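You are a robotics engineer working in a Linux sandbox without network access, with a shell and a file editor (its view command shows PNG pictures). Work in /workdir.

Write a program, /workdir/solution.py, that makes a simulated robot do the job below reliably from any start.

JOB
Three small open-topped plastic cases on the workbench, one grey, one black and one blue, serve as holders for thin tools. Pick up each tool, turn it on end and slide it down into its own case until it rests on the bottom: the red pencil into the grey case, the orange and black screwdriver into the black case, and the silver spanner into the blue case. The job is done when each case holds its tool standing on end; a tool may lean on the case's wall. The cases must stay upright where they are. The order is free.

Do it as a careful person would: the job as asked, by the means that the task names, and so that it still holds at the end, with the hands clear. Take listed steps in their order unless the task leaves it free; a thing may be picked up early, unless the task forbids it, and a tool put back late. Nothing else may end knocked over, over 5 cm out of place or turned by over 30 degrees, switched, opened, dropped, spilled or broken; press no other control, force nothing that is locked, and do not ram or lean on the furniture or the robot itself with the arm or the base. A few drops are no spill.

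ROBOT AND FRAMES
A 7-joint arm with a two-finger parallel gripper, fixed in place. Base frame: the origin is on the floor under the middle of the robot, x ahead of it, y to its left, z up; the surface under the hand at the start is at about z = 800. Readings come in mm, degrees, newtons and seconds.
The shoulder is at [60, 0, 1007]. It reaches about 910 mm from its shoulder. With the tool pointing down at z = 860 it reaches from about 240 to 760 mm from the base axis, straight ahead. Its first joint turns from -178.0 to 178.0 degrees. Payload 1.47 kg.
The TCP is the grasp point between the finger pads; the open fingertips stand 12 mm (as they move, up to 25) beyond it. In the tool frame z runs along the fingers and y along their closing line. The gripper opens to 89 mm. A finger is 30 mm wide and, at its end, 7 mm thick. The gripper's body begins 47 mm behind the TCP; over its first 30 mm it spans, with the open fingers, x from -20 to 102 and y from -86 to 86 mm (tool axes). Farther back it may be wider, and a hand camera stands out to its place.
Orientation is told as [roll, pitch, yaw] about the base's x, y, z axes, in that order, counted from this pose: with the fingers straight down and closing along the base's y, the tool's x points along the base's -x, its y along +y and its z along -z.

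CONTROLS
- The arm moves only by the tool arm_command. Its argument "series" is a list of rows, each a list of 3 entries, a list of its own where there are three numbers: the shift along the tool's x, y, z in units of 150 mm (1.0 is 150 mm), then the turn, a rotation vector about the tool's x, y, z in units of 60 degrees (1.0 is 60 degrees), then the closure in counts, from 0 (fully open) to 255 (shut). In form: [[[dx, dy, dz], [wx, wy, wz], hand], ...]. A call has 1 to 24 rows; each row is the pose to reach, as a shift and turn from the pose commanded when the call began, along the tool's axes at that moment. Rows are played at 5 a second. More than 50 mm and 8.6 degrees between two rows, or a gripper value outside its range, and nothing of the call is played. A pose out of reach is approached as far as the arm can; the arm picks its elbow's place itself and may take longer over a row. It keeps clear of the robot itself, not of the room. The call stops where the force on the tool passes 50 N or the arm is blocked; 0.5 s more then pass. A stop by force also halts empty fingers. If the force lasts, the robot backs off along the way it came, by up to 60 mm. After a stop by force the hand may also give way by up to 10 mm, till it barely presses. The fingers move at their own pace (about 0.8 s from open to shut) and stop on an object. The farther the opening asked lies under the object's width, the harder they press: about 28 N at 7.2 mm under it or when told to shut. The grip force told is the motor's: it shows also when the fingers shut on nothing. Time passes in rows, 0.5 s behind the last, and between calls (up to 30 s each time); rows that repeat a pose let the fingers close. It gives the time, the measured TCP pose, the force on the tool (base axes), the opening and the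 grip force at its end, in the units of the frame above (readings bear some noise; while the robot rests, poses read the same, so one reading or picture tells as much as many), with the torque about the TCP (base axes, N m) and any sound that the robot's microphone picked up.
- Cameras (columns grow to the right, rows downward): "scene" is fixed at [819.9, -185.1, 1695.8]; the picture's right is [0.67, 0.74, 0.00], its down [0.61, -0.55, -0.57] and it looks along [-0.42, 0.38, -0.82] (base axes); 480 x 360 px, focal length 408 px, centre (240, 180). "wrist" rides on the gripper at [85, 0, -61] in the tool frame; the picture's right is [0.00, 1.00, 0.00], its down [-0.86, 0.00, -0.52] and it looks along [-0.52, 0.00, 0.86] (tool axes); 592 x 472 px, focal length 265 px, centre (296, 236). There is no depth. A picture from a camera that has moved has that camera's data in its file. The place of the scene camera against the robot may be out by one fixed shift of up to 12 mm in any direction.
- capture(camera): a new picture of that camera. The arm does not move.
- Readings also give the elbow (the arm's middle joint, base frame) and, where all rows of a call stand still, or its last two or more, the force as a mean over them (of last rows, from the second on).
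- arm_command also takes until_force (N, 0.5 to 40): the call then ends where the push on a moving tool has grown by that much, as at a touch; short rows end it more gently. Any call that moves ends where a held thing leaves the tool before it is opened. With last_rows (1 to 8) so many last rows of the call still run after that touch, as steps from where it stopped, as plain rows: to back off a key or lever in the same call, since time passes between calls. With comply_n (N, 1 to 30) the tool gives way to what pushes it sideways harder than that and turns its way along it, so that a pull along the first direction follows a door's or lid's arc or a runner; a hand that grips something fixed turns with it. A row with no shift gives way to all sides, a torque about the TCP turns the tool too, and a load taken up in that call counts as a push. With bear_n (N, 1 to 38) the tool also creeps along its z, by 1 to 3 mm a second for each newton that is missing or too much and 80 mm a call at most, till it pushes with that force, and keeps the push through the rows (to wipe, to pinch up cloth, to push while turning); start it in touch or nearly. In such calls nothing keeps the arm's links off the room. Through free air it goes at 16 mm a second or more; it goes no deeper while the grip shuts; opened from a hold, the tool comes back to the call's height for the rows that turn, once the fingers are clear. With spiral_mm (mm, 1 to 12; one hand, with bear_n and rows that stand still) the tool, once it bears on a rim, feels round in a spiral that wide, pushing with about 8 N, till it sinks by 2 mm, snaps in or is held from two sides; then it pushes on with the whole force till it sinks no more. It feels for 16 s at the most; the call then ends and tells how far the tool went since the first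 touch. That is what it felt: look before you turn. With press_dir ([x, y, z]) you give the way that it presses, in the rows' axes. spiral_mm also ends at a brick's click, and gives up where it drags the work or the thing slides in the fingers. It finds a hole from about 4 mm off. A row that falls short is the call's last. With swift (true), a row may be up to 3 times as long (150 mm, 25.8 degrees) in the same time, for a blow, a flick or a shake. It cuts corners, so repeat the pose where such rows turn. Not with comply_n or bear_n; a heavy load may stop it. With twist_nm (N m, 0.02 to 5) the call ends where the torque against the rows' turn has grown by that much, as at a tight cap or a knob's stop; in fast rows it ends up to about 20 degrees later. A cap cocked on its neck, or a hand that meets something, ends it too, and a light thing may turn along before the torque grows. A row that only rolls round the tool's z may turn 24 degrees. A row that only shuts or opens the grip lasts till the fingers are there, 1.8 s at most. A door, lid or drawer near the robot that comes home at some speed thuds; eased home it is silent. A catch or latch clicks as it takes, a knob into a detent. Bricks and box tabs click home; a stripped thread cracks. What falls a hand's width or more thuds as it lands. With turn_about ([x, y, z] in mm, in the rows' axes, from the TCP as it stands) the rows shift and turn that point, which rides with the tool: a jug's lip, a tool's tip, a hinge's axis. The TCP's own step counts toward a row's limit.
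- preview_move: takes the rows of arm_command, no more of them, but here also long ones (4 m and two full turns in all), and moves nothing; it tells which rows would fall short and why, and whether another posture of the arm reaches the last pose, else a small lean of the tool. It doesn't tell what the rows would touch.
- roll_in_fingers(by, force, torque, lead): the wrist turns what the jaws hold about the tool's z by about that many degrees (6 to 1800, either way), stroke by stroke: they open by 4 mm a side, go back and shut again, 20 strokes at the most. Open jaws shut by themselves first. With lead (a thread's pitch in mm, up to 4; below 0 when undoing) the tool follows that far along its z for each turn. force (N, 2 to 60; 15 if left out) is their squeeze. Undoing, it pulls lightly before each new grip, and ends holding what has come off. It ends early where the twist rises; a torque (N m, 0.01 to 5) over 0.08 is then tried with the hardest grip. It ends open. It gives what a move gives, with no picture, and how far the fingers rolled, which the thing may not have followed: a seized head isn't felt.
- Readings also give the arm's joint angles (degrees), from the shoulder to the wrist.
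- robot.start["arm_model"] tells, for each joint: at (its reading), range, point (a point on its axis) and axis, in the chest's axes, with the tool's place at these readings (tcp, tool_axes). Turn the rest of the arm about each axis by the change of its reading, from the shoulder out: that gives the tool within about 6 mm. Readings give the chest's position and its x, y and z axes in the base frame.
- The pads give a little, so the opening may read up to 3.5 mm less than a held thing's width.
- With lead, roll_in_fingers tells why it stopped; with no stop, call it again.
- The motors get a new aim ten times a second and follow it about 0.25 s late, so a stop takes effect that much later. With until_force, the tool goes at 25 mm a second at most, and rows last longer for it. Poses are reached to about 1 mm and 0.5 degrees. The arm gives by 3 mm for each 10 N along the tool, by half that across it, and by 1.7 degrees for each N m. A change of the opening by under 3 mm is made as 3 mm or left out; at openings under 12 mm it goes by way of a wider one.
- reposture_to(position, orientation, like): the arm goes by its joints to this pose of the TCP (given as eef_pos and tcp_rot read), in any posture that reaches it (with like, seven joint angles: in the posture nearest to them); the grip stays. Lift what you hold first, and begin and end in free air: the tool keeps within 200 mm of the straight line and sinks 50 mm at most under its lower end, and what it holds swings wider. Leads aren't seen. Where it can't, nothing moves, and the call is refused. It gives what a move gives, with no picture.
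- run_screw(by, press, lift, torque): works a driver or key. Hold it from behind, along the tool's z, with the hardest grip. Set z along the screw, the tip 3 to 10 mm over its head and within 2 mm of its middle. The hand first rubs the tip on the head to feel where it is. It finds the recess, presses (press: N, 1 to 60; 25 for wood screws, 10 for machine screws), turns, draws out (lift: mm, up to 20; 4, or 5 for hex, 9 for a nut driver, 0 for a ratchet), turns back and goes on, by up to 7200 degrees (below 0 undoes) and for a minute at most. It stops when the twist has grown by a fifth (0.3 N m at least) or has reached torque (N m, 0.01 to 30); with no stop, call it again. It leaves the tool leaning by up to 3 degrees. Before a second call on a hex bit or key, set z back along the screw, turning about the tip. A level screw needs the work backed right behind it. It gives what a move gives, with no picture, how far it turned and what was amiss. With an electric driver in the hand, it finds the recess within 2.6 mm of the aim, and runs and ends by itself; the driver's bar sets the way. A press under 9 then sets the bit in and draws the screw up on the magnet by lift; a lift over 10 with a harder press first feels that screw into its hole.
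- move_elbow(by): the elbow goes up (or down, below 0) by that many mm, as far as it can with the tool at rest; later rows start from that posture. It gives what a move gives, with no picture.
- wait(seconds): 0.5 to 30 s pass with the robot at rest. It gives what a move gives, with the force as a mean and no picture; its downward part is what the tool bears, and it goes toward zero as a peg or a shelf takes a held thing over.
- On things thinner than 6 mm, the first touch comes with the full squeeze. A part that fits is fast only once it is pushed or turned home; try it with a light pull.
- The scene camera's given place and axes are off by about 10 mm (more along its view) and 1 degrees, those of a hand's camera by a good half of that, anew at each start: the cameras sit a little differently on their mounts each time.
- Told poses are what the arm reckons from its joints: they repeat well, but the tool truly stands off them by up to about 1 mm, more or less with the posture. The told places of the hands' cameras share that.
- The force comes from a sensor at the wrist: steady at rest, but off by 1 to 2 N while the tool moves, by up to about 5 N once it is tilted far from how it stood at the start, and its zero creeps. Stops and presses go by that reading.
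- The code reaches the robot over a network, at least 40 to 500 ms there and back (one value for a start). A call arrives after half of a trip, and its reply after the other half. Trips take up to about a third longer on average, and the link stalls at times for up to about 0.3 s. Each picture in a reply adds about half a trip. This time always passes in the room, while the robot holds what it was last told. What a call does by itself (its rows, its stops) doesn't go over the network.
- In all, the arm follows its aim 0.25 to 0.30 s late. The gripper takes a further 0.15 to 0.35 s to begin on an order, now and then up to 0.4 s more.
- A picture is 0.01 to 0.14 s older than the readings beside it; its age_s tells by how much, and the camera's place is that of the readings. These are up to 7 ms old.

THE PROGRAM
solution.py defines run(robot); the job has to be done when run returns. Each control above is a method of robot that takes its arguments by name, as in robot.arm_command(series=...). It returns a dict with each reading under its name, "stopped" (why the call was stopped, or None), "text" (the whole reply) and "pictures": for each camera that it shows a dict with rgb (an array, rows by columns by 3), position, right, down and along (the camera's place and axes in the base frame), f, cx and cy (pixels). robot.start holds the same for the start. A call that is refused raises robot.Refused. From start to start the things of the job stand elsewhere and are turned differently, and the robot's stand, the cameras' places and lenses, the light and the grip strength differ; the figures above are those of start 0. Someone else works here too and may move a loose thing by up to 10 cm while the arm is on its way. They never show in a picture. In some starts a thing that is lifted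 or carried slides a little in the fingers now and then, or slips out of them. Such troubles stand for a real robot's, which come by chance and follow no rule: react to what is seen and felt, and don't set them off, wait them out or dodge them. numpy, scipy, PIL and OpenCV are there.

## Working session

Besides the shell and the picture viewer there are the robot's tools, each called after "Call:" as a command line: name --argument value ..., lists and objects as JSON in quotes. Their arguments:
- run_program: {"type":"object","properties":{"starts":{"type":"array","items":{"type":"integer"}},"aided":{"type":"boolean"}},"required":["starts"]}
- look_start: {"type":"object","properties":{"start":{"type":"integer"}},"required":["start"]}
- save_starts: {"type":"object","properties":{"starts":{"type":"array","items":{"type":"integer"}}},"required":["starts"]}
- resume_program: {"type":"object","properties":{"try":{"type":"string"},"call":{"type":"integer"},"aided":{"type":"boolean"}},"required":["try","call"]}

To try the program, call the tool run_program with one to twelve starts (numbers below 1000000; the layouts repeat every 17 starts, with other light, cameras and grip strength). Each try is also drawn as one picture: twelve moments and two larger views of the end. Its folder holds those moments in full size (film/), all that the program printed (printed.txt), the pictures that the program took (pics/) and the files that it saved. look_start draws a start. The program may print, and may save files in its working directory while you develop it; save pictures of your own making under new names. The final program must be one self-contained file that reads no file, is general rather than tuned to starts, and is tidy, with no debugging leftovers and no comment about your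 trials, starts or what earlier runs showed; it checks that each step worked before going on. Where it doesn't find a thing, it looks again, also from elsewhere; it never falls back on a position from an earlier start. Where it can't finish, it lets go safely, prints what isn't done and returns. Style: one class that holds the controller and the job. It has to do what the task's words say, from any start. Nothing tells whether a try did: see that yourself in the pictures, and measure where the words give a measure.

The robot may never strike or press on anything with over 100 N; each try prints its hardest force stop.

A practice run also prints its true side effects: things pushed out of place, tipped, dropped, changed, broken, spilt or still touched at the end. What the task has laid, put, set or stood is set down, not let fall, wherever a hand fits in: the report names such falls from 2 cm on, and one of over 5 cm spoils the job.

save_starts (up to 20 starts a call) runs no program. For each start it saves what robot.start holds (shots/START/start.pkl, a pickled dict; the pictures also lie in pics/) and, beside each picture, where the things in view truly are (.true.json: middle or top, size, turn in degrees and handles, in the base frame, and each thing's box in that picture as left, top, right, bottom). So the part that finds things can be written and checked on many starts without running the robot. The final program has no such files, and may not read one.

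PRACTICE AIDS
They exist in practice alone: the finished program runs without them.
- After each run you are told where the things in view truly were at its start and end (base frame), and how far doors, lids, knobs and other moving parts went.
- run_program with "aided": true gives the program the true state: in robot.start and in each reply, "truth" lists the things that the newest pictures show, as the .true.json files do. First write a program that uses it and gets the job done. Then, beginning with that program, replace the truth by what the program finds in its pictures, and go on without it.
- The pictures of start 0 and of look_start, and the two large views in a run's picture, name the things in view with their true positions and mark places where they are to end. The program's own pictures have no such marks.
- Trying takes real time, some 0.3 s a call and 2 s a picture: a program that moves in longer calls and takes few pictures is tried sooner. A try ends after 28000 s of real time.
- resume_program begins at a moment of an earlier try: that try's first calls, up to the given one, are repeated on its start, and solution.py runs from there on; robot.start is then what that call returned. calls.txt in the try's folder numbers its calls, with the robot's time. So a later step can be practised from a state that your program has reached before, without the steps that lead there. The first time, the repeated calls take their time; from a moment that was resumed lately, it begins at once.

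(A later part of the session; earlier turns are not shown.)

```bash
cd /workdir; cat dev/p1b_find.py dev/p1c_tools.py
```

```text
def ramp(value, low, high):
    return np.clip((value - low) / (high - low), 0, 1)


def colour_maps(view):
    """How much each pixel looks like each colour, judged against the wood of the bench."""
    logs = np.log(cv2.GaussianBlur(np.float32(view["rgb"]), (0, 0), 0.6) + 8)
    red, yellow, light = logs[..., 0] - logs[..., 1], logs[..., 1] - logs[..., 2], logs.mean(-1)
    wood = (np.abs(red - 0.37) < 0.15) & (np.abs(yellow - 0.42) < 0.25) & (view["open"] > 0)
    wood_red, wood_yellow = (float(np.median(np.append(c[wood], 0.37))) for c in (red, yellow))
    weight = np.float32(wood) + 1e-3
    light -= cv2.blur(light * weight, (121, 121)) / cv2.blur(weight, (121, 121))
    warmth = (red + yellow) / (wood_red + wood_yellow)
    blue = ramp(warmth, -0.4, -0.9)
    neutral = ramp(warmth, 0.8, 0.35) * (1 - blue)
    dark = ramp(light, -0.5, -1.1)
    return dict(blue=blue, neutral=neutral, black=neutral * dark, grey=neutral * (1 - dark),
                shiny=neutral * ramp(light, -0.3, 0.2),
                red=ramp(red - wood_red - yellow + wood_yellow, 0.1, 0.6) * ramp(red, 0.1, 0.3),
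                orange=ramp(red - wood_red, 0.08, 0.3) * ramp(yellow - wood_yellow, -0.15, 0))


def edge_field(view, blur):
    """Strength and direction of the edges in a picture, as vectors at twice the gradient's angle."""
    logs = np.log(np.float32(view["rgb"]) + 15)
    logs = cv2.GaussianBlur(2.5 * logs - 1.5 * logs.mean(-1, keepdims=True), (0, 0), blur)
    down, right = np.gradient(logs * np.float32(blur), axis=(0, 1))
    energy = cv2.GaussianBlur((right ** 2 + down ** 2).sum(-1), (0, 0), 1.5 * blur) + 0.08 ** 2
    field = np.dstack([(right ** 2 - down ** 2).sum(-1), 2 * (right * down).sum(-1)])
    return field * (view["open"] / energy)[..., None].astype(np.float32)


def studied(view):
    """The view with its maps of colours, brightness and edges (blurred and sharp)."""
    return dict(view, colours=colour_maps(view), light=np.log(np.float32(view["rgb"]).mean(-1) + 12),
                edges=[edge_field(view, blur) for blur in (2.0, 1.0)])


def edge_match(field, pixels, steps):
    """How well edges run through the pixels along the steps."""
    value, (x, y) = sample(field, pixels), np.moveaxis(steps, -1, 0)
    return (value[..., 0] * (y * y - x * x) - value[..., 1] * 2 * x * y) / (x * x + y * y + 1e-9)


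def lattice(*spans):
    """All combinations of values from -reach to reach, for spans of (reach, step)."""
    values = [step * np.arange(-round(reach / step), round(reach / step) + 1) for reach, step in spans]
    return np.stack(np.meshgrid(*values, indexing="ij"), -1).reshape(-1, len(spans))


def climb(score, guess, steps, rounds=6):
    """The best place near the guess by a search in ever smaller steps, and its score."""
    moves = lattice(*[(step, step) for step in steps])
    for _ in range(rounds):
        scores = score(guess + moves)
        move = moves[np.argmax(scores)]
        guess, moves = guess + move, moves * (0.8 if move.any() else 0.5)
    return guess, scores.max()


# ---------------------------------------------------------------- finding the cases

def case_spots(name, views, centre, radius, count):
    """Spots at which the views show an upright patch of the case's colour, best first."""
    height, cell = CASES[name][2], 8
    spots = grid(np.subtract(centre, radius), cell, (int(2 * radius / cell) + 1,) * 2, BENCH)
    inside = [(a, b, height) for a in (-14, 14) for b in (-14, 14)] + [(0, 0, height * 0.7), (0, 0, height * 0.4)]
    outside = [(a, b, height) for a, b in ((0, -58), (0, 58), (41, -41), (41, 41), (58, 0))] + [(-58, 0, 0)]
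    total, seen = 0, 1
    for view in views:
        away = heading(bearing(np.moveaxis(spots - view["place"], -1, 0)))
        across = np.cross(UP, away)
        values = [sample(view["colours"][name], project(view, spots + a * away + b * across + c * UP)[0])
                  for a, b, c in inside + outside]
        visible = sample(view["open"], project(view, spots + UP * height)[0])
        total = total + visible * (np.mean(values[:len(inside)], 0) - np.mean(values[len(inside):], 0))
        seen = seen + visible
    score = total / seen
    peaks = score * (score == ndimage.maximum_filter(score, 7))
    order = np.argsort(-peaks, axis=None)[:count]
    return spots.reshape(-1, 3)[order[peaks.ravel()[order] > 0.4 * peaks.max()], :2]


def rim_points(name, places, inset):
    """Points along the four sides of a case's rim, this far in from its outside, for each place."""
    a, b, height = np.multiply(CASES[name], [0.5, 0.5, 1]) - [inset, inset, 0]
    run, flat = np.linspace(-0.8, 0.8, 5), np.ones(5)
    x, y = a * np.r_[flat, -run, -flat, run], b * np.r_[run, flat, -run, -flat]
    middles = np.column_stack([places[:, :2], np.full(len(places), BENCH + height)])[:, None]
    return middles + x[:, None] * heading(places[:, 2:]) + y[:, None] * heading(places[:, 2:] + 90)


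def case_score(name, views, places, level):
    """How well a light rim round an inside of the case's colour shows at each place."""
    rings = np.concatenate([rim_points(name, places, inset) for inset in (1.5, 7, -4)], 1)
    total, seen = 0, 0.3
    for view in views:
        rim, inside, outside = np.split(project(view, rings)[0], 3, 1)
        steps = np.gradient(rim.reshape(-1, 4, 5, 2), axis=2).reshape(rim.shape)
        light, colour = view["light"], view["colours"][name]
        ridge = np.tanh(4 * (sample(light, rim) - sample(light, inside)))
        contrast = sample(colour, inside) - 0.5 * sample(colour, outside)
        edges = edge_match(view["edges"][level], rim, steps)
        visible = sample(view["open"], inside) * sample(view["open"], outside)
        total = total + ((0.4 * ridge + 0.5 * contrast + 0.2 * edges) * visible).mean(1)
        seen = seen + visible.mean()
    return total / seen


def fit_case(name, views, spot):
    """Best place of a case near a spot, and its score."""
    places = [*spot, 0] + lattice((24, 4), (24, 4), (90, 7.5))
    scores = case_score(name, views, places, 0)
    fits = [climb(lambda p: case_score(name, views, p, 0), places[i], (2, 2, 4), 7)
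            for i in np.argsort(-scores)[:5]]
    return max(fits, key=lambda fit: fit[1])


def find_case(name, views, centre, radius):
    """Best place of a case within the radius of a centre, and its score."""
    fits = [fit_case(name, views, spot) for spot in case_spots(name, views, centre, radius, 4)]
    return max(fits, key=lambda fit: fit[1], default=(None, 0))


# ---------------------------------------------------------------- finding the tools

def tool_pattern(name, cell):
    """The tool's colours as seen from above, with a margin of bench round it."""
    tool, fine = TOOLS[name], cell / 3
    half = np.ceil(np.array([tool["width"] / 2 + 10, tool["length"] / 2 + 12]) / cell).astype(int)
    side, along = np.meshgrid(*(fine * np.arange(-3 * h - 1, 3 * h + 2) for h in half), indexing="ij")
    layers = np.zeros((*side.shape, len(tool["pattern"])), np.float32)
    for layer, bands in enumerate(tool["pattern"].values()):
        for start, end, first, last, value in bands:
            layers[(along >= start) & (along <= end)
                   & (np.abs(side) <= np.interp(along, (start, end), (first, last))), layer] = value
    layers = cv2.GaussianBlur(layers, (0, 0), 2.0)[1::3, 1::3]
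    return layers - layers.mean((0, 1))


def laid_out(views, colours, points):
    """Colour maps of several views on a level grid of points; nearer and steeper views count more."""
    total, weights = 0, 1e-9
    for view in views:
        pixels, _ = project(view, points)
        offset = view["place"] - points
        weight = sample(view["bench"], pixels) * (offset[..., 2] * 300 / (offset ** 2).sum(-1)) ** 2
        total = total + np.dstack([sample(view["colours"][c], pixels) for c in colours]) * weight[..., None]
        weights = weights + weight[..., None]
    return np.float32(total / weights)


def match_tool(name, views, centre, radius, cell, yaws):
    """Place within the radius of a centre at which the tool's pattern fits best, and how well."""
    pattern = tool_pattern(name, cell)
    window, count = pattern.shape[:2], int(radius / cell)
    half = count + window[1] // 2 + window[0] // 2
    points = grid(np.subtract(centre, half * cell), cell, (2 * half + 1,) * 2, BENCH + TOOLS[name]["axis_z"])
    image = laid_out(views, TOOLS[name]["pattern"], points)
    image = cv2.morphologyEx(image, cv2.MORPH_TOPHAT, np.ones((int(40 / cell) | 1,) * 2))
    offsets = cell * np.arange(-count, count + 1)
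    near = np.hypot(offsets, offsets[:, None]) <= radius
    rows, columns = (2 * count + side for side in window)
    best = (None, -1)
    for yaw in yaws:
        axes = heading(np.array([yaw, yaw + 90.0]))[:, :2].T
        mapping = np.column_stack([axes, half - axes @ [columns // 2, rows // 2]])
        turned = cv2.warpAffine(image, mapping, (columns, rows), flags=cv2.INTER_LINEAR | cv2.WARP_INVERSE_MAP)
        spread = cv2.blur(turned ** 2, window[::-1]) - cv2.blur(turned, window[::-1]) ** 2
        spread = spread[window[0] // 2:-(window[0] // 2), window[1] // 2:-(window[1] // 2)].sum(-1)
        wanted = (pattern ** 2).sum(-1).mean()
        scores = cv2.matchTemplate(turned, pattern, cv2.TM_CCORR) * near
        scores /= np.prod(window) * np.sqrt(wanted * (spread + 0.08 * wanted))
        row, column = np.unravel_index(np.argmax(scores), scores.shape)
        if scores[row, column] > best[1]:
            best = (np.array([*(centre + axes @ offsets[[column, row]]), yaw]), scores[row, column])
    return best


def find_tool(name, views, cases, centre, radius):
    """Best place of a tool on the bench within the radius of a centre, and its score."""
    for view in views:
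        hide_cases(view, cases)
    rough, _ = match_tool(name, views, np.asarray(centre), radius, 3, np.arange(0, 360, 5))
    ends = [match_tool(name, views, rough[:2], 18, 1, rough[2] + flip + np.arange(-4, 4.1, 0.8))
            for flip in (0, 180)]
    return max(ends, key=lambda fit: fit[1])


def hide_cases(view, cases):
    """Mark the pixels in which the bench is hidden by the hand or by a case."""
    view["bench"] = view["open"].copy()
    for name, place in cases.items():
        corners = [(*corner, BENCH + z) for corner in footprint(place, np.add(CASES[name][:2], 4))
                   for z in (0, CASES[name][2])]
        pixels, depths = project(view, np.array(corners))
        if depths.min() > 10:
            cv2.fillConvexPoly(view["bench"], cv2.convexHull(np.int32(np.round(pixels))), 0)


# ---------------------------------------------------------------- outlines of the tools

def tool_outline(name, eye):
    """Short pieces of the tool's edges as seen from the eye, and their weights.

    Coordinates are the tool's own: along it, across it, and up from its axis.
    """
    def sides(*stations, up=0):
        along, radius = np.array(stations, float).T
        run = np.linspace(along[0], along[-1], 10)
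        return [np.column_stack([run, sign * np.interp(run, along, radius), np.full(10, up)]) for sign in (-1, 1)]

    def arc(centre, radius, towards, reach):
        angles = np.radians(np.linspace(-reach, reach, 9))[:, None]
        return [centre + radius * (np.cos(angles) * towards + np.sin(angles) * [0, 1, 0])]

    def band(along, radius, reach=45):
        return arc([along, 0, 0], radius, UP, reach)

    def cap(along, radius, sign):
        square = np.cross([0, sign, 0], eye - [along, 0, 0])
        return arc([along, 0, 0], radius, square / np.linalg.norm(square), 70)

    def flat(along, radius, up, sign, reach=80):
        return arc([along, 0, up], radius, np.array([sign, 0, 0]), reach)

    if name == "pencil":
        parts = [(1, sides((-76, 3.6), (73, 3.7))), (1, cap(-83, 3.4, -1)), (0.7, band(-76, 3.4)),
                 (0.7, band(-62, 3.4)), (0.7, band(73, 3.4)), (0.7, sides((74, 3.4), (86, 0.9))),
                 (0.5, cap(86, 1, 1))]
    elif name == "screwdriver":
        parts = [(1, sides((-84, 16), (-50, 16), (-25, 12))), (1, sides((2, 3), (96, 3))),
                 (1, cap(-87, 16, -1)), (1, band(-84, 15.5)), (1, band(-24, 12, 30)), (0.5, cap(-11, 12.5, 1)),
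                 (0.7, band(87, 3)), (0.7, cap(99, 2.3, 1))]
    else:
        parts = [(1, sides((-64, 6.3), (-50, 5.5), (20, 6), (45, 6.6), (58, 8), up=0)),
                 (1, flat(-76.5, 10.5, 3, -1)), (0.5, flat(-76.5, 10.5, 3, 1)),
                 (0.7, flat(-76.5, 7, 3, -1)), (0.7, flat(-76.5, 7, 3, 1)),
                 (1, flat(73, 14.5, 1, -1)), (1, sides((73, 14.5), (78, 13.6), (82, 11.4), (85, 8), up=1)),
                 (1, flat(74.5, 7, 1, -1)), (0.5, sides((73, 6.8), (83, 6.8), up=1))]
    pieces = [(np.stack([curve[:-1], curve[1:]], 1), weight / len(curves))
              for weight, curves in parts for curve in curves]
    weights = np.concatenate([np.full(len(piece), weight / len(piece)) for piece, weight in pieces])
    return np.concatenate([piece for piece, _ in pieces]), weights / weights.sum()


def outline_score(view, level, outline, middles, frames):
    """How well a tool's outline shows for each of its poses."""
    pieces, weights = outline
    points = middles[:, None] + pieces.reshape(-1, 3) @ frames.transpose(0, 2, 1)
    pixels, _ = project(view, points)
    first, second = pixels[:, ::2], pixels[:, 1::2]
    return edge_match(view["edges"][level], (first + second) / 2, second - first) @ weights


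def best_pose(score, candidates, steps):
    """Refine the best of the candidates, first on blurred edges and then on sharp ones."""
    scores = np.concatenate([score(part, 0) for part in np.array_split(candidates, len(candidates) // 4000 + 1)])
    starts = []
    while len(starts) < 6:
        starts.append(candidates[np.argmax(scores)])
        scores[(np.abs(candidates - starts[-1]) < 3 * np.array(steps)).all(1)] = -9
    return max((climb(lambda poses: score(poses, 1), start, steps, 8) for start in starts), key=lambda fit: fit[1])


def trace_tool(name, view, place):
    """Place near the given one at which the outline of a tool on the bench shows best, and how well."""
    tool = TOOLS[name]

    def poses(places):
        middles = np.column_stack([places[:, :2], np.full(len(places), BENCH + tool["axis_z"])])
        return middles, turn(places[:, 2:] * UP) @ turn([0, tool["dip"], 0])

    middle, frame = (a[0] for a in poses(place[None]))
    outline = tool_outline(name, (view["place"] - middle) @ frame)
    moves = lattice((12, 2), (9, 1.5), (6, 1.5)) @ turn(place[2] * UP).T
    return best_pose(lambda places, level: outline_score(view, level, outline, *poses(places)),
                     place + moves, (1.2, 1.2, 0.8))


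# ---------------------------------------------------------------- a tool in the hand
# Its seat is (along, out, sideways, droop): how far it sits towards its upper end from the
# grip's place, its distance beyond the TCP, its offset along the closing line, and the angle
# by which its foot has swung away from the palm.

def first_seat(name, grip):
    """Seat of a tool that has just been taken from the bench."""
    tool = TOOLS[name]
    height = tool["axis_z"] - grip["at"] * np.sin(np.radians(tool["dip"]))
    return np.array([0, FINGER_REACH + 1 - height, 0, tool["dip"] * grip["down"]])


def held_poses(grip, seats):
    """Middle and own axes of a tool in the hand's frame for each seat."""
    along, out, sideways, droop = seats.T
    axes = np.column_stack([np.cos(np.radians(droop)), 0 * droop, -np.sin(np.radians(droop))])
    middles = np.column_stack([0 * along, sideways, out]) + axes * (along + grip["at"] * grip["down"])[:, None]
    heads, ups = -grip["down"] * axes, np.cross([0, 1, 0], axes)
    return middles, np.stack([heads, np.cross(ups, heads), ups], -1)


def held_ends(name, grip, seat):
    """Foot and upper end of a held tool in the hand's frame."""
    middle, frame = (a[0] for a in held_poses(grip, seat[None]))
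    half = frame[:, 0] * grip["down"] * TOOLS[name]["length"] / 2
    return middle + half, middle - half


def trace_held(name, grip, view, expected, droops):
    """Seat at which a held tool's outline shows best in a view in the hand's frame, and how well."""
    middle, frame = (a[0] for a in held_poses(grip, expected[None]))
    outline = tool_outline(name, (view["place"] - middle) @ frame)

    def score(seats, level):
        change = np.abs(seats - expected)
        change[:, 1] = np.maximum(change[:, 1] - 0.3 * change[:, 3], 0)
        return outline_score(view, level, outline, *held_poses(grip, seats)) - change @ [0.002, 0.025, 0.005, 0.002]

    seats = lattice((26, 2), (9, 3), (1, 1), (np.ptp(droops) / 2, 1.2)) + [*expected[:2], 0, np.mean(droops)]
    return best_pose(score, seats, (0.8, 1, 0.5, 0.7))


def showing_tool(name, view, place):
    """Area (square mm) of the tool's own colour that a view shows in and over the case at this place."""
    case = TOOLS[name]["case"]
    size, colours = CASES[case], view["colours"]
    opening = [(*corner, BENCH + size[2]) for corner in footprint(place, np.subtract(size[:2], 10))]
    above = [(*corner, BENCH + TOOLS[name]["length"]) for corner in footprint(place, np.add(size[:2], 50))]
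    marks, corners = {"pencil": (colours["red"], opening + above),
                      "screwdriver": (colours["orange"], opening + above),
                      "spanner": (1 - colours["blue"], opening)}[name]
    pixels, depths = project(view, np.array(corners))
    region = cv2.fillConvexPoly(np.zeros_like(view["open"]), cv2.convexHull(np.int32(np.round(pixels))), 1)
    marks = cv2.erode(np.uint8(marks > 0.4) * region * view["open"], np.ones((2, 2), np.uint8))
    return marks.sum() * (depths.mean() / view["focal"]) ** 2
```

```bash
cd /workdir; cat dev/p2_arm.py
```

```text
# ---------------------------------------------------------------- the robot and its job

class ToolSorter:
    """Controller of the arm and the job that it does."""

    def __init__(self, robot):
        self.robot = robot
        self.state = robot.start
        self.random = np.random.default_rng(0)
        model, chest = robot.start["arm_model"], np.array(robot.start["chest position"])
        self.home = np.array(model["at"])
        self.limits = np.array(model["range"])
        self.pivots = np.array(model["point"]) + chest
        self.axes = np.array(model["axis"])
        self.axes /= np.linalg.norm(self.axes, axis=1, keepdims=True)
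        self.home_tcp = np.array(model["tcp"]) + chest
        self.home_frame = np.array(model["tool_axes"]).T
        self.shoulder = self.pivots[1]
        self.opening = FULL_OPENING
        self.cases = {}
        self.tools = {}
        self.filled = set()
        self.held = None
        self.room = None
        self.mount_error = np.zeros(6)
        self.scene_shift = np.zeros(3)
        self.first_view = self.wrist_view(robot.start["pictures"]["wrist"])
        self.mount_place = (self.first_view["place"] - self.position) @ self.frame
        self.mount_frame = self.frame.T @ self.first_view["axes"]
        scene = make_view(robot.start["pictures"]["scene"])
        self.outward = bearing(back_project(scene, scene["centre"], BENCH) - self.shoulder)
        self.middle = (self.shoulder + 550 * heading(self.outward))[:2]
        self.survey_room()

    # ------------------------------------------------------------ readings and plain moves

    @property
    def position(self):
        return np.array(self.state["eef_pos"])

    @property
    def frame(self):
        return Rotation.from_euler("xyz", self.state["tcp_rot"], degrees=True).as_matrix() @ HAND_DOWN

    @property
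    def joints(self):
        return np.array(self.state["joint angles"])

    def move(self, position, frame=None, step=30.0, **options):
        """Move the TCP on a straight line; False if the move was stopped or fell short."""
        frame = self.frame if frame is None else frame
        closure = int(round(255 * (1 - self.opening / FULL_OPENING)))
        while True:
            shift = self.frame.T @ (position - self.position)
            spin = Rotation.from_matrix(self.frame.T @ frame).as_rotvec(degrees=True)
            count = int(max(np.linalg.norm(shift) / step, np.linalg.norm(spin) / 7)) + 1
            shares = np.minimum(np.arange(1, min(count + 1, 24) + 1) / count, 1)
            rows = [[(shift * k / 150).tolist(), (spin * k / 60).tolist(), closure] for k in shares]
            self.state = self.robot.arm_command(series=rows, **options)
            if self.state["stopped"] or "out of reach" in self.state["text"]:
                return False
            if shares[-1] == 1:
                return True

    def set_fingers(self, opening):
        self.opening = opening
        row = [[0, 0, 0], [0, 0, 0], int(round(255 * (1 - opening / FULL_OPENING)))]
        self.state = self.robot.arm_command(series=[row] * 3)

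    def hop(self, posture):
        """Go by the joints to a nearby posture; False if the robot refuses or is stopped."""
        tcp, frame = (a[0] for a in self.forward(posture)[:2])
        with warnings.catch_warnings():
            warnings.simplefilter("ignore")
            angles = Rotation.from_matrix(frame @ HAND_DOWN).as_euler("xyz", degrees=True)
        try:
            self.state = self.robot.reposture_to(position=tcp.tolist(), orientation=angles.tolist(),
                                                 like=posture.tolist())
        except self.robot.Refused:
            return False
        return not self.state["stopped"]

    # ------------------------------------------------------------ kinematics

    def forward(self, postures):
        """TCP, tool axes, joint pivots and joint axes for each posture."""
        angles = np.radians(np.atleast_2d(postures) - self.home)
        rotation, shift = np.tile(np.eye(3), (len(angles), 1, 1)), np.zeros((len(angles), 3))
        pivots, axes = [], []
        for angle, pivot, axis in zip(angles.T, self.pivots, self.axes):
            pivots.append(rotation @ pivot + shift)
            axes.append(rotation @ axis)
            cross, angle = np.cross(np.eye(3), axis), angle[:, None, None]
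            rotation = rotation @ (np.eye(3) + np.sin(angle) * cross + (1 - np.cos(angle)) * (cross @ cross))
            shift = pivots[-1] - rotation @ pivot
        return (rotation @ self.home_tcp + shift, rotation @ self.home_frame,
                np.stack(pivots, 1), np.stack(axes, 1))

    def inverse(self, positions, frames, seeds, rounds=25):
        """Postures near the seeds that reach the poses, and which of them do."""
        postures = np.array(np.atleast_2d(seeds), float)
        for _ in range(rounds):
            tcp, frame, pivots, axes = self.forward(postures)
            twist = Rotation.from_matrix(frames @ frame.transpose(0, 2, 1)).as_rotvec()
            error = np.hstack([(positions - tcp) / 300, twist])
            jacobian = np.concatenate([np.cross(axes, tcp[:, None] - pivots) / 300, axes], 2)
            normal = jacobian.transpose(0, 2, 1) @ jacobian + 1e-3 * np.eye(6)
            change = np.degrees(jacobian @ np.linalg.solve(normal, error[..., None]))[..., 0]
            change /= np.maximum(1, np.abs(change).max(1, keepdims=True) / 30)
            postures = np.clip(postures + change, self.limits[:, 0] + 3, self.limits[:, 1] - 3)
        return postures, np.linalg.norm(error, axis=1) < 3e-3

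    def postures_for(self, positions, frames, tries):
        """Elbow-up postures for a list of poses, with the index of the pose that each reaches."""
        index = np.repeat(np.arange(len(positions)), tries)
        positions, frames = np.array(positions)[index], np.array(frames)[index]
        wrists = positions - frames[:, :, 2] * 247 - self.shoulder
        seeds = self.random.uniform([-25, -10, -35, 60, -140, 40, -160], [25, 45, 35, 130, 140, 100, 160],
                                    (len(index), 7))
        seeds[:, 0] += bearing(wrists.T) - 0.7 * seeds[:, 2]
        seeds[:, 4] *= np.clip(1.2 + frames[:, 2, 2], 0, 1)
        postures, reached = self.inverse(positions, frames, seeds)
        reached &= (postures[:, 5] > 10) & (np.abs(postures[:, 2]) < 95) & (np.abs(postures[:, 0]) < 150)
        return postures[reached], index[reached]

    def awkwardness(self, postures):
        """Cost of postures near a joint's end, a straight elbow or wrist, or with a low elbow."""
        margin = np.minimum(postures - self.limits[:, 0], self.limits[:, 1] - postures)
        margin[:, 3] = np.minimum(margin[:, 3] + 12, postures[:, 3] - 22)
        margin[:, 5] = np.minimum(margin[:, 5], postures[:, 5])
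        elbow = self.forward(postures)[2][:, 3]
        margin[:, 1] = np.minimum(margin[:, 1], postures[:, 1] + 55)
        return (4 * shortfall(margin, 28).sum(1) + (postures[:, 2] / 110) ** 2
                + shortfall(elbow[:, 2] - self.shoulder[2], 120))

    # ------------------------------------------------------------ keeping clear

    def obstacles(self, without=(), filled=None):
        """Known things as boxes (place, size, top); a filled case counts with its tool."""
        filled = self.filled if filled is None else filled
        boxes = []
        for name, tool in TOOLS.items():
            case = tool["case"]
            if case in self.cases and case not in without:
                size = np.array(CASES[case])
                boxes.append((self.cases[case], size, BENCH + size[2]))
                if name in filled:
                    boxes.append((self.cases[case], size + 0.3 * tool["length"],
                                  BENCH + CASE_FLOOR + tool["length"]))
            if name in self.tools and name not in filled and name not in without:
                boxes.append((self.tools[name], (tool["length"], tool["width"]), BENCH + tool["height"]))
        return boxes

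    def held_spheres(self):
        if self.held is None:
            return np.zeros((0, 4))
        name, grip, seat = (self.held[key] for key in ("name", "grip", "seat"))
        return np.column_stack([np.linspace(*held_ends(name, grip, seat), 8), np.full(8, TOOLS[name]["width"] / 2 + 5)])

    def clearances(self, postures, boxes, opening, carrying=True):
        """Least gap of each posture to the boxes, the bench and the robot, and to unknown ground."""
        tcp, frame, pivots, axes = self.forward(postures)
        fingers = finger_spheres(opening)
        local = np.vstack([fingers, HAND_SPHERES] + [self.held_spheres()] * carrying)
        forearm = pivots[:, 4, None] - axes[:, 4, None] * np.arange(0, 343, 85)[:, None]
        centres = np.concatenate([tcp[:, None] + local[:, :3] @ frame.transpose(0, 2, 1),
                                  forearm, pivots[:, 3, None]], 1)
        radii = np.concatenate([local[:, 3], [62] * 5, [85]])
        gaps = np.linalg.norm(centres[..., :2] - MAST, axis=-1) - 35
        for box in boxes:
            gaps = np.minimum(gaps, box_distance(centres, *box))
        beyond_fingers, hand = slice(len(fingers), None), slice(0, len(local) + 1)
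        gaps[:, beyond_fingers] = np.minimum(gaps[:, beyond_fingers], centres[:, beyond_fingers, 2] - BENCH)
        trunk = box_distance(centres[:, hand], (*self.shoulder[:2], 0), (0, 0), self.shoulder[2]) - 85
        gaps[:, hand] = np.minimum(gaps[:, hand], trunk)
        return (gaps - radii).min(1), (self.free_ground(centres) - radii).min(1)

    def free_ground(self, points):
        """Level distance of points from ground that is not known to be free of tall things."""
        cells = (points[..., :2] - MAP_ORIGIN) / MAP_CELL
        low = ndimage.map_coordinates(self.room, [cells[..., 1], cells[..., 0]], order=1, mode="nearest")
        high = np.minimum(points[..., 2] - BENCH + 280, 600)
        return np.maximum(low, high - np.linalg.norm(points[..., :2] - self.shoulder[:2], axis=-1))

    def survey_room(self):
        """Free ground is the space between the robot and the job's things."""
        corners = [self.shoulder[:2] + 390 * heading(np.arange(0.0, 360, 20))[:, :2]]
        corners += [footprint(place, np.add(size[:2], 60)) for place, size, _ in self.obstacles(filled=())]
        corners.append(self.home_tcp[:2] + 130 * heading(np.arange(0.0, 360, 45))[:, :2])
        outline = cv2.convexHull(np.int32((np.vstack(corners) - MAP_ORIGIN) / MAP_CELL))
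        free = cv2.fillConvexPoly(np.zeros(MAP_SHAPE, np.uint8), outline, 1) > 0
        self.room = MAP_CELL * (ndimage.distance_transform_edt(free) - ndimage.distance_transform_edt(~free))

    def risk(self, postures, boxes, opening, wanted, carrying=True, least=2):
        """Cost of postures that come nearer than wanted to anything."""
        gap, ground = self.clearances(postures, boxes, opening, carrying)
        return 8 * shortfall(gap, wanted) + BLOCKED * (gap < least) + np.minimum(3 * shortfall(ground + 10, 40), 100)

    def route(self, goal):
        """Cheapest way by the joints to the goal, straight or over one stop; with its cost."""
        start, boxes = self.joints, self.obstacles()
        stops = (start + goal) / 2 + self.random.normal(size=(150, 7)) * [15, 15, 10, 15, 25, 20, 45]
        stops[:75] += (goal - start) * self.random.uniform(-0.5, 0.5, (75, 7))
        stops[::2, 1] -= 15
        stops[0] = (start + goal) / 2
        stops = np.clip(stops, self.limits[:, 0] + 8, self.limits[:, 1] - 8)
        stops[1:, 5] = np.maximum(stops[1:, 5], 20)
        share = np.linspace(0, 1, 14)[:, None, None]
        paths = np.concatenate([start + (stops - start) * share, stops + (goal - stops) * share[1:]])
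        least = min(2, self.clearances(start, boxes, self.spread())[0][0] - 2)
        risks = self.risk(paths.reshape(-1, 7), boxes, self.spread(), 60, least=least).reshape(len(paths), -1)

        costs = risks.mean(0) * 3 + risks.max(0) + np.abs(np.diff(paths, axis=0)).max(2).sum(0) / 200
        if self.held:
            tcp = self.forward(paths.reshape(-1, 7))[0].reshape(len(paths), -1, 3)
            costs += self.drop_cost(tcp).mean(0)
        costs[0] -= 0.3
        best = np.argmin(costs)
        return ([goal] if best == 0 else [stops[best], goal]), costs[best]

    def drop_cost(self, points):
        """Cost of carrying a tool high, or away from the part of the bench where the things stand."""
        outline = cv2.convexHull(np.float32([box[0][:2] for box in self.obstacles()] + [self.held["from"][0][:2]]))[:, 0]
        starts, sides = outline, np.roll(outline, -1, 0) - outline
        offsets = points[..., None, :2] - starts
        along = np.clip((offsets * sides).sum(-1) / np.maximum((sides ** 2).sum(-1), 1), 0, 1)
        distance = np.linalg.norm(offsets - along[..., None] * sides, axis=-1).min(-1)
        inside = (sides[:, 0] * offsets[..., 1] - sides[:, 1] * offsets[..., 0] > 0).all(-1)
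        return (distance * ~inside / 70) ** 2 + (np.maximum(points[..., 2] - BENCH - 250, 0) / 120) ** 2

    def spread(self):
        return self.state["gripper_width"]

    def travel(self, goal):
        """Take the arm to a posture through free air; False if it did not get there."""
        for _ in range(3):
            stops, cost = self.route(goal)
            if cost < BLOCKED and all(self.follow(stop) for stop in stops):
                return True
            if self.held and not self.gripping():
                break
        return False

    def follow(self, goal):
        """Go straight by the joints, in hops short enough for the robot to take as they are."""
        start = self.joints
        count = int((np.abs(goal - start) / [50, 40, 50, 40, 50, 40, 100]).max()) + 1
        for posture in np.linspace(start, goal, count + 1)[1:]:
            if not self.hop(posture) or np.abs(self.joints - posture).max() > 25:
                return False
            if self.held and not self.gripping():
                return False
        return True

    def rise(self, height):
        """Lift the hand straight up by this much, or by as much of it as the arm does easily."""
        heights = np.linspace(height, 0, 9)
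        postures, reached = self.inverse(self.position + heights[:, None] * UP, self.frame, [self.joints] * 9, 10)
        easy = self.awkwardness(postures) < self.awkwardness(self.joints[None])[0] + 2
        return self.move(self.position + UP * heights[np.argmax(reached & easy)], step=20)

    def gripping(self):
        return self.state["gripper_width"] > 2.5

    # ------------------------------------------------------------ planning

    def plan_pick(self, name, filled=None):
        """Best way to take a tool from the bench for each of its grips, cheapest first."""
        tool, place = TOOLS[name], self.tools[name]
        boxes = self.obstacles([name], filled)
        plans = []
        for grip in tool["grips"]:
            position, frame = self.grip_pose(name, grip)
            opening = grip["width"] + 22
            low, _ = self.postures_for([position], [frame], 40)
            if not len(low):
                continue
            high, reached = self.inverse(position + UP * HOVER, frame, low, 8)
            costs = (self.awkwardness(low) + self.awkwardness(high) + BLOCKED * ~reached + grip["cost"]
                     + np.maximum(self.risk(low, boxes, opening, 25, False),
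                                  self.risk(high, boxes, opening, 25, False)))
            costs += np.abs(high - self.joints).max(1) / 1000
            best = np.argmin(costs)
            plans.append(dict(grip=grip, opening=opening, posture=high[best], cost=costs[best]))
        return sorted(plans, key=lambda plan: plan["cost"])

    def grip_pose(self, name, grip):
        """Pose of the hand on the bench round the tool, its camera towards the end that stays up."""
        x, y, yaw = self.tools[name]
        position = np.array([x, y, BENCH + FINGER_REACH]) + heading(yaw) * grip["at"]
        return position, hand_frame(yaw + (180 if grip["down"] > 0 else 0), 0)

    def upright_pose(self, name, grip, seat, azimuth, height):
        """Pose of the hand that holds a tool upright, its foot at this height in the middle of its case."""
        frame = hand_frame(azimuth, 90 - seat[3])
        foot = np.array([*self.cases[TOOLS[name]["case"]][:2], BENCH + height])
        return foot - frame @ held_ends(name, grip, seat)[0], frame

    def play(self, name, grip, azimuth):
        """How far an upright tool can move from the middle of its case along each of the case's axes."""
        case = TOOLS[name]["case"]
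        flat, radius = grip["section"]
        spans = flat * np.abs(heading(azimuth + 90 - self.cases[case][2])[:2]) + radius
        return np.array(CASES[case][:2]) / 2 - CASE_WALL - spans

    def resting_pose(self, name, grip, seat, azimuth):
        """Pose of the hand with the tool on its case's floor, leaning into the corner away from the hand."""
        case = TOOLS[name]["case"]
        axes = heading(self.cases[case][2] + np.array([0, 90]))
        axes *= np.where(axes @ heading(azimuth) < 0, -1, 1)[:, None]
        reach = np.maximum(self.play(name, grip, azimuth) - 2, 0)
        slant = np.minimum(np.radians(LEAN) * CASES[case][2] / np.sqrt(2), 2 * reach)
        position, frame = self.upright_pose(name, grip, seat, azimuth, CASE_FLOOR)
        foot = held_ends(name, grip, seat)[0]
        leaning = turn(np.degrees(np.cross(UP, slant @ axes) / CASES[case][2])) @ frame
        return position + (reach - slant) @ axes + (frame - leaning) @ foot, leaning

    def plan_insertion(self, name, grip, seat, filled=None):
        """Best side from which to lower a held tool into its case."""
        case = TOOLS[name]["case"]
        boxes = self.obstacles([name, case], filled)
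        sides = np.arange(-75, 76, 7.5)
        azimuths = bearing(self.cases[case][:2] - self.shoulder[:2]) + sides
        resting = [self.resting_pose(name, grip, seat, a) for a in azimuths]
        low, index = self.postures_for(*zip(*resting), 16)
        if not len(low):
            return None
        positions, frames = (np.array(part)[index] for part in zip(*resting))
        back, leaves = self.inverse(positions - RETREAT * heading(azimuths[index]), frames, low, 8)
        over = [self.upright_pose(name, grip, seat, a, CASES[case][2] + ABOVE_RIM) for a in azimuths]
        high, rises = self.inverse(*(np.array(part)[index] for part in zip(*over)), low, 8)
        play = np.array([self.play(name, grip, a).min() for a in azimuths])
        costs = (self.awkwardness(low) + self.awkwardness(high) + BLOCKED * ~(rises & leaves)
                 + 6 * shortfall(play[index], 14) + (sides[index] / 90) ** 2
                 + np.max([self.risk(q, boxes, grip["width"] + 35, 35, False) for q in (low, high, back)], 0))
        costs += np.abs(high - self.joints).max(1) / 1000
        best = np.argmin(costs)
        return dict(azimuth=azimuths[index[best]], posture=high[best], cost=costs[best])

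    def plan_tool(self, name, filled=None):
        """The pick that is cheapest together with the insertion that follows it."""
        plans = self.plan_pick(name, filled)
        for plan in plans:
            insertion = self.plan_insertion(name, plan["grip"], first_seat(name, plan["grip"]), filled)
            plan["cost"] += insertion["cost"] if insertion else BLOCKED
        return min(plans, key=lambda plan: plan["cost"], default=None)

    def next_tool(self, names):
        """The tool to begin with so that filled cases are least in the way of the others."""
        costs = {}

        def cost(name, before):
            key = (name, frozenset(before))
            if key not in costs:
                plan = self.plan_tool(name, self.filled | set(before))
                costs[key] = plan["cost"] if plan else BLOCKED
            return costs[key]

        located = [name for name in names if name in self.tools and TOOLS[name]["case"] in self.cases]
        if len(located) < len(names):
            return next(name for name in names if name not in located)
        return min(itertools.permutations(names),
                   key=lambda order: sum(cost(n, order[:i]) * 0.95 ** i for i, n in enumerate(order)))[0]

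    def plan_view(self, target, unlike):
        """Postures, best first, from which the wrist camera sees the target from a new side."""
        outward = bearing(target - self.shoulder)
        poses, costs = [], []
        for side, slant, distance, roll in itertools.product(
                (-50, -25, 0, 25, 50), (8, 22, 36, 50), (260, 320, 400), (0, 180, 90, -90)):
            sight = heading(outward + side) * np.sin(np.radians(slant)) - UP * np.cos(np.radians(slant))
            right = heading(outward + side - 90)
            camera = np.column_stack([right, np.cross(sight, right), sight]) @ turn([0, 0, roll])
            frame = camera @ turn([-24 if self.held else -12, 0, 0]) @ self.mount_frame.T
            poses.append((target - sight * distance - frame @ self.mount_place, frame))
            sameness = sum(shortfall(np.linalg.norm(sight - (target - eye) / np.linalg.norm(target - eye)), 0.6)
                           for eye in unlike)
            costs.append((slant / 45) ** 2 + distance / 250 + 4 * sameness)
        postures, index = self.postures_for(*zip(*poses), 3)
        if not len(postures):
            return []
        tcp = self.forward(postures)[0]
        costs = (np.array(costs)[index] + self.awkwardness(postures) + 5 * shortfall(tcp[:, 2] - BENCH, 200)
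                 + self.risk(postures, self.obstacles(), self.spread(), 70)
                 + np.abs(postures - self.joints).max(1) / 150)
        if self.held:
            costs += self.drop_cost(tcp)
        order = np.argsort(costs)[:30:6]
        return postures[order[costs[order] < BLOCKED]]
```

```bash
cd /workdir; cat dev/p4_job.py; cat dev/wrap.py
```

```text
    # ------------------------------------------------------------ looking

    def wrist_view(self, picture=None):
        """A view of the wrist camera, by default a new one."""
        picture = picture or self.robot.capture(camera="wrist")["pictures"]["wrist"]
        view = remounted(make_view(picture), self.mount_error)
        view["hand"] = (self.position, self.frame, self.spread())
        hide_hand(view)
        return view

    def scene_view(self):
        view = make_view(self.robot.capture(camera="scene")["pictures"]["scene"])
        return studied(dict(view, place=view["place"] + self.scene_shift))

    def look_at(self, target, unlike=()):
        """Go where the wrist camera has the target close before it and return its view."""
        self.require(any(self.travel(posture) for posture in self.plan_view(target, [v["place"] for v in unlike])),
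                     "no place to look from")
        return studied(self.wrist_view())

    def sweep(self, stations):
        """Views of the bench from stations (angle, radius, height, roll, tilt) high round the robot."""
        views = []
        for angle, radius, height, roll, tilt in stations:
            azimuth = self.outward + angle
            position = np.array([*self.shoulder[:2], BENCH + height]) + radius * heading(azimuth)
            postures, _ = self.postures_for([position], [hand_frame(azimuth + roll, tilt)], 30)
            if len(postures):
                costs = (self.awkwardness(postures) + np.abs(postures - self.joints).max(1) / 300
                         + self.risk(postures, self.obstacles(), self.spread(), 60))
                if self.travel(postures[np.argmin(costs)]):
                    views.append(self.wrist_view())
        return views

    def survey(self):
        """Calibrate the wrist camera on a sweep over the bench and find the things in its views."""
        self.set_fingers(FULL_OPENING)
        views = [self.first_view]
        for stations in SWEEPS:
            views += self.sweep(stations)
            error, agreeing = calibrate(views) if len(views) > 3 else (None, 0)
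            if agreeing > 300:
                break
        self.require(agreeing > 50, "the wrist camera could not be calibrated")
        self.mount_error = error
        views = [remounted(view, error) for view in views]
        for view in views:
            hide_hand(view)
        views = [studied(view) for view in views]
        for name in CASES:
            place, score = find_case(name, views, self.middle, 650)
            if score > CASE_SEEN:
                self.cases[name] = place
        for name in TOOLS:
            place, score = find_tool(name, views, self.cases, self.middle, 650)
            if score > PATTERN_SEEN:
                self.tools[name] = place
        scene = self.scene_view()
        fits = [(place, *find_case(name, [scene], place[:2], 40)) for name, place in self.cases.items()]
        shifts = [place - seen for place, seen, score in fits if score > CASE_SEEN]
        if shifts:
            self.scene_shift = np.median(shifts, 0) * [1, 1, 0]
        self.survey_room()

    def hints(self, known, find):
        """Spots worth a close look: the known one, then what the scene camera and new sweeps suggest."""
        if known is not None:
            yield known[:2]
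        for stations in (None, *SWEEPS):
            views = [studied(view) for view in self.sweep(stations)] if stations else [self.scene_view()]
            place, score = find(views) if views else (None, 0)
            if score > HINT:
                yield place[:2]

    def seek_case(self, name):
        """Measure the place of a case from close by; return the view that showed it."""
        known = self.cases.get(name)
        for spot in self.hints(known, lambda views: find_case(name, views, self.middle, 650)):
            views = []
            while len(views) < 2:
                views.append(self.look_at(np.array([*spot, BENCH + CASES[name][2]]), views))
                place, score = find_case(name, views[-1:], spot, 130)
                if score > CASE_SEEN:
                    self.cases[name] = place
                    self.survey_room()
                    return views[-1]
        raise RuntimeError(f"the {name} case was not found")

    def seek_tool(self, name):
        """Measure the place of a tool on the bench from close by."""
        known = self.tools.get(name)
        for spot in self.hints(known, lambda views: find_tool(name, views, self.cases, self.middle, 650)):
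            views = []
            while len(views) < 2:
                views.append(self.look_at(np.array([*spot, BENCH]), views))
                place, score = find_tool(name, views, self.cases, spot, 170)
                if score < HINT:
                    continue
                traced, sharpness = trace_tool(name, views[-1], place)
                if score > PATTERN_SEEN and sharpness > OUTLINE_SEEN and np.linalg.norm(place[:2] - spot) < 60:
                    self.tools[name] = traced
                    self.survey_room()
                    return
                spot = place[:2]
        raise RuntimeError("it was not found on the bench")

    def see_seat(self, droops=(-15, 45)):
        """Measure how the held tool sits in the fingers; return how far its foot is from where it was."""
        name, grip, seat = (self.held[key] for key in ("name", "grip", "seat"))
        self.require(self.gripping(), "it slipped out")
        view = self.wrist_view()
        view = studied(dict(view, place=(view["place"] - self.position) @ self.frame,
                            axes=self.frame.T @ view["axes"], open=np.ones_like(view["open"])))
        self.held["seat"], score = trace_held(name, grip, view, seat, droops)
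        self.require(score > OUTLINE_SEEN, "it does not sit in the fingers as it should")
        return np.linalg.norm(held_ends(name, grip, self.held["seat"])[0] - held_ends(name, grip, seat)[0])

    def case_has_moved(self, name):
        """Whether the scene camera shows the case away from its known place."""
        place, score = find_case(name, [self.scene_view()], self.cases[name][:2], 130)
        return score > CASE_SEEN + 0.1 and np.linalg.norm(place[:2] - self.cases[name][:2]) > 18

    def stands_in_case(self, name):
        """Look whether the tool stands in its case, and note the answer."""
        case = TOOLS[name]["case"]
        self.filled.add(name)
        view = self.seek_case(case)
        if showing_tool(name, view, self.cases[case]) < TOOL_SHOWING:
            view = self.look_at(np.array([*self.cases[case][:2], BENCH + CASES[case][2]]), [view])
            if showing_tool(name, view, self.cases[case]) < TOOL_SHOWING:
                self.filled.remove(name)
        return name in self.filled

    # ------------------------------------------------------------ the job

    @staticmethod
    def require(condition, otherwise):
        if not condition:
            raise RuntimeError(otherwise)

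    def pick(self, name):
        """Take a tool from the bench and lift it clear of the cases."""
        plan = self.plan_tool(name)
        self.require(plan and plan["cost"] < BLOCKED, "there is no room to take it")
        grip = plan["grip"]
        self.set_fingers(max(plan["opening"], 50))
        self.require(self.travel(plan["posture"]), "the hand did not get over it")
        for _ in range(4):
            place, sharpness = trace_tool(name, studied(self.wrist_view()), self.tools[name])
            self.require(sharpness > OUTLINE_SEEN, "it is no longer where it lay")
            change, self.tools[name] = place - self.tools[name], place
            if np.abs(change).max() < 3:
                break
            self.state = self.robot.wait(seconds=1)
        position, frame = self.grip_pose(name, grip)
        self.set_fingers(plan["opening"])
        self.require(self.move(position + 40 * UP, frame, step=15), "the way down to it was blocked")
        self.move(position - 8 * UP, frame, step=4, until_force=2.5)
        self.require(abs(self.position[2] - position[2] + 1) < 4.5, "the fingers did not reach the bench")
        self.move(self.position + 0.8 * UP, frame)
        self.set_fingers(0)
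        self.require(abs(self.spread() - grip["width"]) < 2 + 0.12 * grip["width"], "the fingers missed it")
        self.held = {"name": name, "grip": grip, "seat": first_seat(name, grip), "from": (self.position, frame),
                     "posture": plan["posture"]}
        self.require(self.see_seat((-8, 8)) < 16, "it was gripped at the wrong place")
        del self.tools[name]
        self.rise(160)
        self.see_seat()

    def line_up(self, name):
        """Bring the held tool upright over the middle of its case; return the hand's azimuth."""
        grip, case = self.held["grip"], TOOLS[name]["case"]
        for _ in range(4):
            droop = self.held["seat"][3]
            plan = self.plan_insertion(name, grip, self.held["seat"])
            self.require(plan and plan["cost"] < BLOCKED, "there is no room at its case")
            self.require(self.travel(plan["posture"]), "it was not brought to its case")
            for _ in range(3):
                self.require(self.move(*self.upright_pose(name, grip, self.held["seat"], plan["azimuth"],
                                                          CASES[case][2] + ABOVE_RIM), step=15),
                             "it was not brought over its case")
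                steady = self.see_seat() < 6
                if steady or abs(self.held["seat"][3] - droop) > 10:
                    break
            if self.case_has_moved(case):
                self.seek_case(case)
            elif steady:
                return plan["azimuth"]
        raise RuntimeError("it does not stay put in the fingers")

    def lower(self, position, frame):
        """Move down gently; False if something was touched on the way."""
        arrived = self.move(position, frame, step=5, until_force=2)
        self.require(self.gripping(), "it slipped out")
        return arrived

    def foot_height(self):
        foot = held_ends(*(self.held[key] for key in ("name", "grip", "seat")))[0]
        return (self.position + self.frame @ foot)[2] - BENCH

    def insert(self, name, azimuth):
        """Slide the tool down until it touches the bottom; if it meets anything else, draw it out again."""
        case = TOOLS[name]["case"]
        pose = (name, self.held["grip"], self.held["seat"], azimuth)
        position, frame = self.resting_pose(*pose)
        if self.lower(*self.upright_pose(*pose, CASES[case][2] - 30)) and self.lower(position + 25 * UP, frame):
            if not self.lower(position - 12 * UP, frame) and self.foot_height() < CASE_FLOOR + 14:
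                return True
        self.move(*self.upright_pose(*pose, self.foot_height() + 10), step=8)
        self.move(*self.upright_pose(*pose, CASES[case][2] + ABOVE_RIM), step=12)
        return False

    def let_go(self, name, azimuth):
        """Leave the tool standing and take the hand away from it, backwards and then up."""
        self.move(self.position + 1.2 * UP)
        self.set_fingers(self.held["grip"]["width"] + 35)
        self.held = None
        self.filled.add(name)
        self.move(self.position - RETREAT * heading(azimuth) + 5 * UP, step=10)
        self.move(self.position - 25 * heading(azimuth) + 80 * UP, step=15)
        self.set_fingers(FULL_OPENING)

    def stow(self, name):
        """Put one tool into its case."""
        case = TOOLS[name]["case"]
        self.seek_case(case)
        self.seek_tool(name)
        self.pick(name)
        for _ in range(3):
            azimuth = self.line_up(name)
            if self.insert(name, azimuth):
                self.let_go(name, azimuth)
                self.require(self.stands_in_case(name), "it does not stand in its case")
                return
            self.see_seat()
            self.seek_case(case)
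        raise RuntimeError("it does not go into its case")

    def put_back(self):
        """Lay the held tool down where it was taken."""
        position, frame = self.held["from"]
        if np.linalg.norm(self.position[:2] - position[:2]) > 10:
            self.travel(self.inverse(position + 160 * UP, frame, self.held["posture"])[0][0])
        if np.linalg.norm(self.position[:2] - position[:2]) <= 10:
            self.move(position + UP, frame, step=5, until_force=8)

    def recover(self, name):
        """Free the hand after a setback and bring it up from among the things."""
        held = self.held
        if held and self.gripping():
            self.put_back()
        spot, laid_down = self.position[:2], self.gripping()
        self.held = None
        self.set_fingers(min(self.spread() + 20, FULL_OPENING))
        self.rise(np.clip(BENCH + 200 - self.position[2], 20, 160))
        self.set_fingers(FULL_OPENING)
        if held:
            self.tools[name] = np.array([*spot, bearing(held["from"][1][:, 0])])
            if not laid_down and np.linalg.norm(spot - self.cases[TOOLS[name]["case"]][:2]) < 120:
                self.stands_in_case(name)

    def work(self):
        """Stow the tools, the handiest first, and look at them all again at the end."""
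        self.survey()
        setbacks = dict.fromkeys(TOOLS, 0)
        for _ in range(ATTEMPTS):
            waiting = [name for name in TOOLS if name not in self.filled]
            if not waiting:
                break
            fewest = min(setbacks[name] // 3 for name in waiting)
            name = self.next_tool([name for name in waiting if setbacks[name] // 3 == fewest])
            try:
                self.stow(name)
            except (RuntimeError, self.robot.Refused) as setback:
                print(f"Setback with the {name}: {setback}.")
                setbacks[name] += 1
                self.recover(name)
        for name, tool in TOOLS.items():
            print(f"The {name} {'stands' if name in self.filled else 'is NOT'} in the {tool['case']} case.")


# ---- development wrapper
import pickle as _pk, time as _tm, sys as _sys
_NAMES={'pencil':'pencil','cross screwdriver':'screwdriver','spanner':'spanner','rivet case':'grey','drill bit case':'black','driver bit case':'blue'}
_out=open('dev.txt','w');_S=[None]
def print(*a,**k):
    import builtins;builtins.print(*a,file=_out,flush=True)
class _Spy:
    def __init__(s,r):
        s.r=r;s.Refused=r.Refused;s.log=[];s.truth={};s.last=r.start;s.job=None;s.n=0
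        s.start=r.start;s.note('start',{},r.start)
    def note(s,name,k,o):
        if 'eef_pos' in o: s.last={a:b for a,b in o.items() if a not in('pictures','truth')}
        tr={_NAMES[t['name']]:t for t in (o.get('truth') or []) if t['name'] in _NAMES} if o.get('pictures') else {}
        s.truth.update(tr)
        f=_sys._getframe(2);st=[]
        while f: st.append(f.f_code.co_name);f=f.f_back
        j=s.job
        s.log.append(dict(n=s.n,call=name,args={a:b for a,b in k.items() if a!='series'},stack=st[:st.index('run')] if 'run' in st else st,state=s.last,pictures=o.get('pictures'),truth=tr,
                          held=dict(j.held) if j and j.held else None,stopped=o.get('stopped'),cpu=_tm.process_time(),err=j and j.mount_error,cases=j and dict(j.cases),tools=j and dict(j.tools),filled=j and set(j.filled)))
        if o.get('stopped') and 'as was asked' not in o['stopped'] or 'out of reach' in o['text'] or 'sound' in o['text']:
            print('   !',s.n,name,s.last['time'],st[1:4],[l[:150] for l in o['text'].split('\n') if 'stop' in l or 'reach' in l or 'sound' in l])
    def __getattr__(s,name):
        def call(**k):
            try: o=getattr(s.r,name)(**k)
            except s.Refused as e: print('   ! refused',name,str(e)[:150],np.array(k.get('like',0)));raise
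            s.n+=1;s.note(name,k,o);return o
        return call
def _trace(fn,show):
    def g(*a,**k):
        r=fn(*a,**k);print('  ',_S[0].n,_sys._getframe(1).f_code.co_name,fn.__name__,show(a,r));return r
    return g
def _off(a,r):
    t=_S[0].truth.get(a[0])
    if r[0] is None: return a[0]+' none'
    if not t: return '%s %s %.2f'%(a[0],r[0],r[1])
    d=r[0]-[*t['centre'][:2],t['yaw']];d[2]=wrap(d[2],360 if a[0] in TOOLS else 90 if a[0]=='black' else 180)
    return '%s err %s %.2f'%(a[0],d,r[1])
def _held(a,r):
    t=_S[0].log[-1]['truth'].get(a[0]);j=_S[0].job
    e=held_poses(a[1],r[0][None])[0][0]-j.frame.T@(t['centre']-j.position) if t else ''
    return '%s %d seat %s %.2f err %s tilt %s w %s'%(a[0],a[1]['at'],r[0],r[1],e,t and t['tilt'],j.spread())
find_case=_trace(find_case,_off);find_tool=_trace(find_tool,_off);trace_tool=_trace(trace_tool,_off);trace_held=_trace(trace_held,_held)
calibrate=_trace(calibrate,lambda a,r:(len(a[0]),r))
def _show(a,r):
    t=_S[0].truth.get(a[0]);return '%s %.0f'%(a[0],r)+(' tilt %s z %s'%(t['tilt'],t['foot_top_z']) if t else '')
showing_tool=_trace(showing_tool,_show)
ToolSorter.foot_height=_trace(ToolSorter.foot_height,lambda a,r:round(r,1))
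ToolSorter.plan_insertion0=ToolSorter.plan_insertion
def run(robot):
    np.set_printoptions(precision=1,suppress=True,linewidth=170)
    spy=_S[0]=_Spy(robot)
    try:
        spy.job=ToolSorter(spy);spy.job.work()
    except BaseException:
        import traceback;print(traceback.format_exc());raise
    finally:
        print('time',spy.last['time'],'calls',spy.n,'cpu',_tm.process_time())
        for e in spy.log:
            for p in (e['pictures'] or {}).values(): p['rgb']=np.asarray(p['rgb'])
        _pk.dump(spy.log,open('log.pkl','wb'))
```

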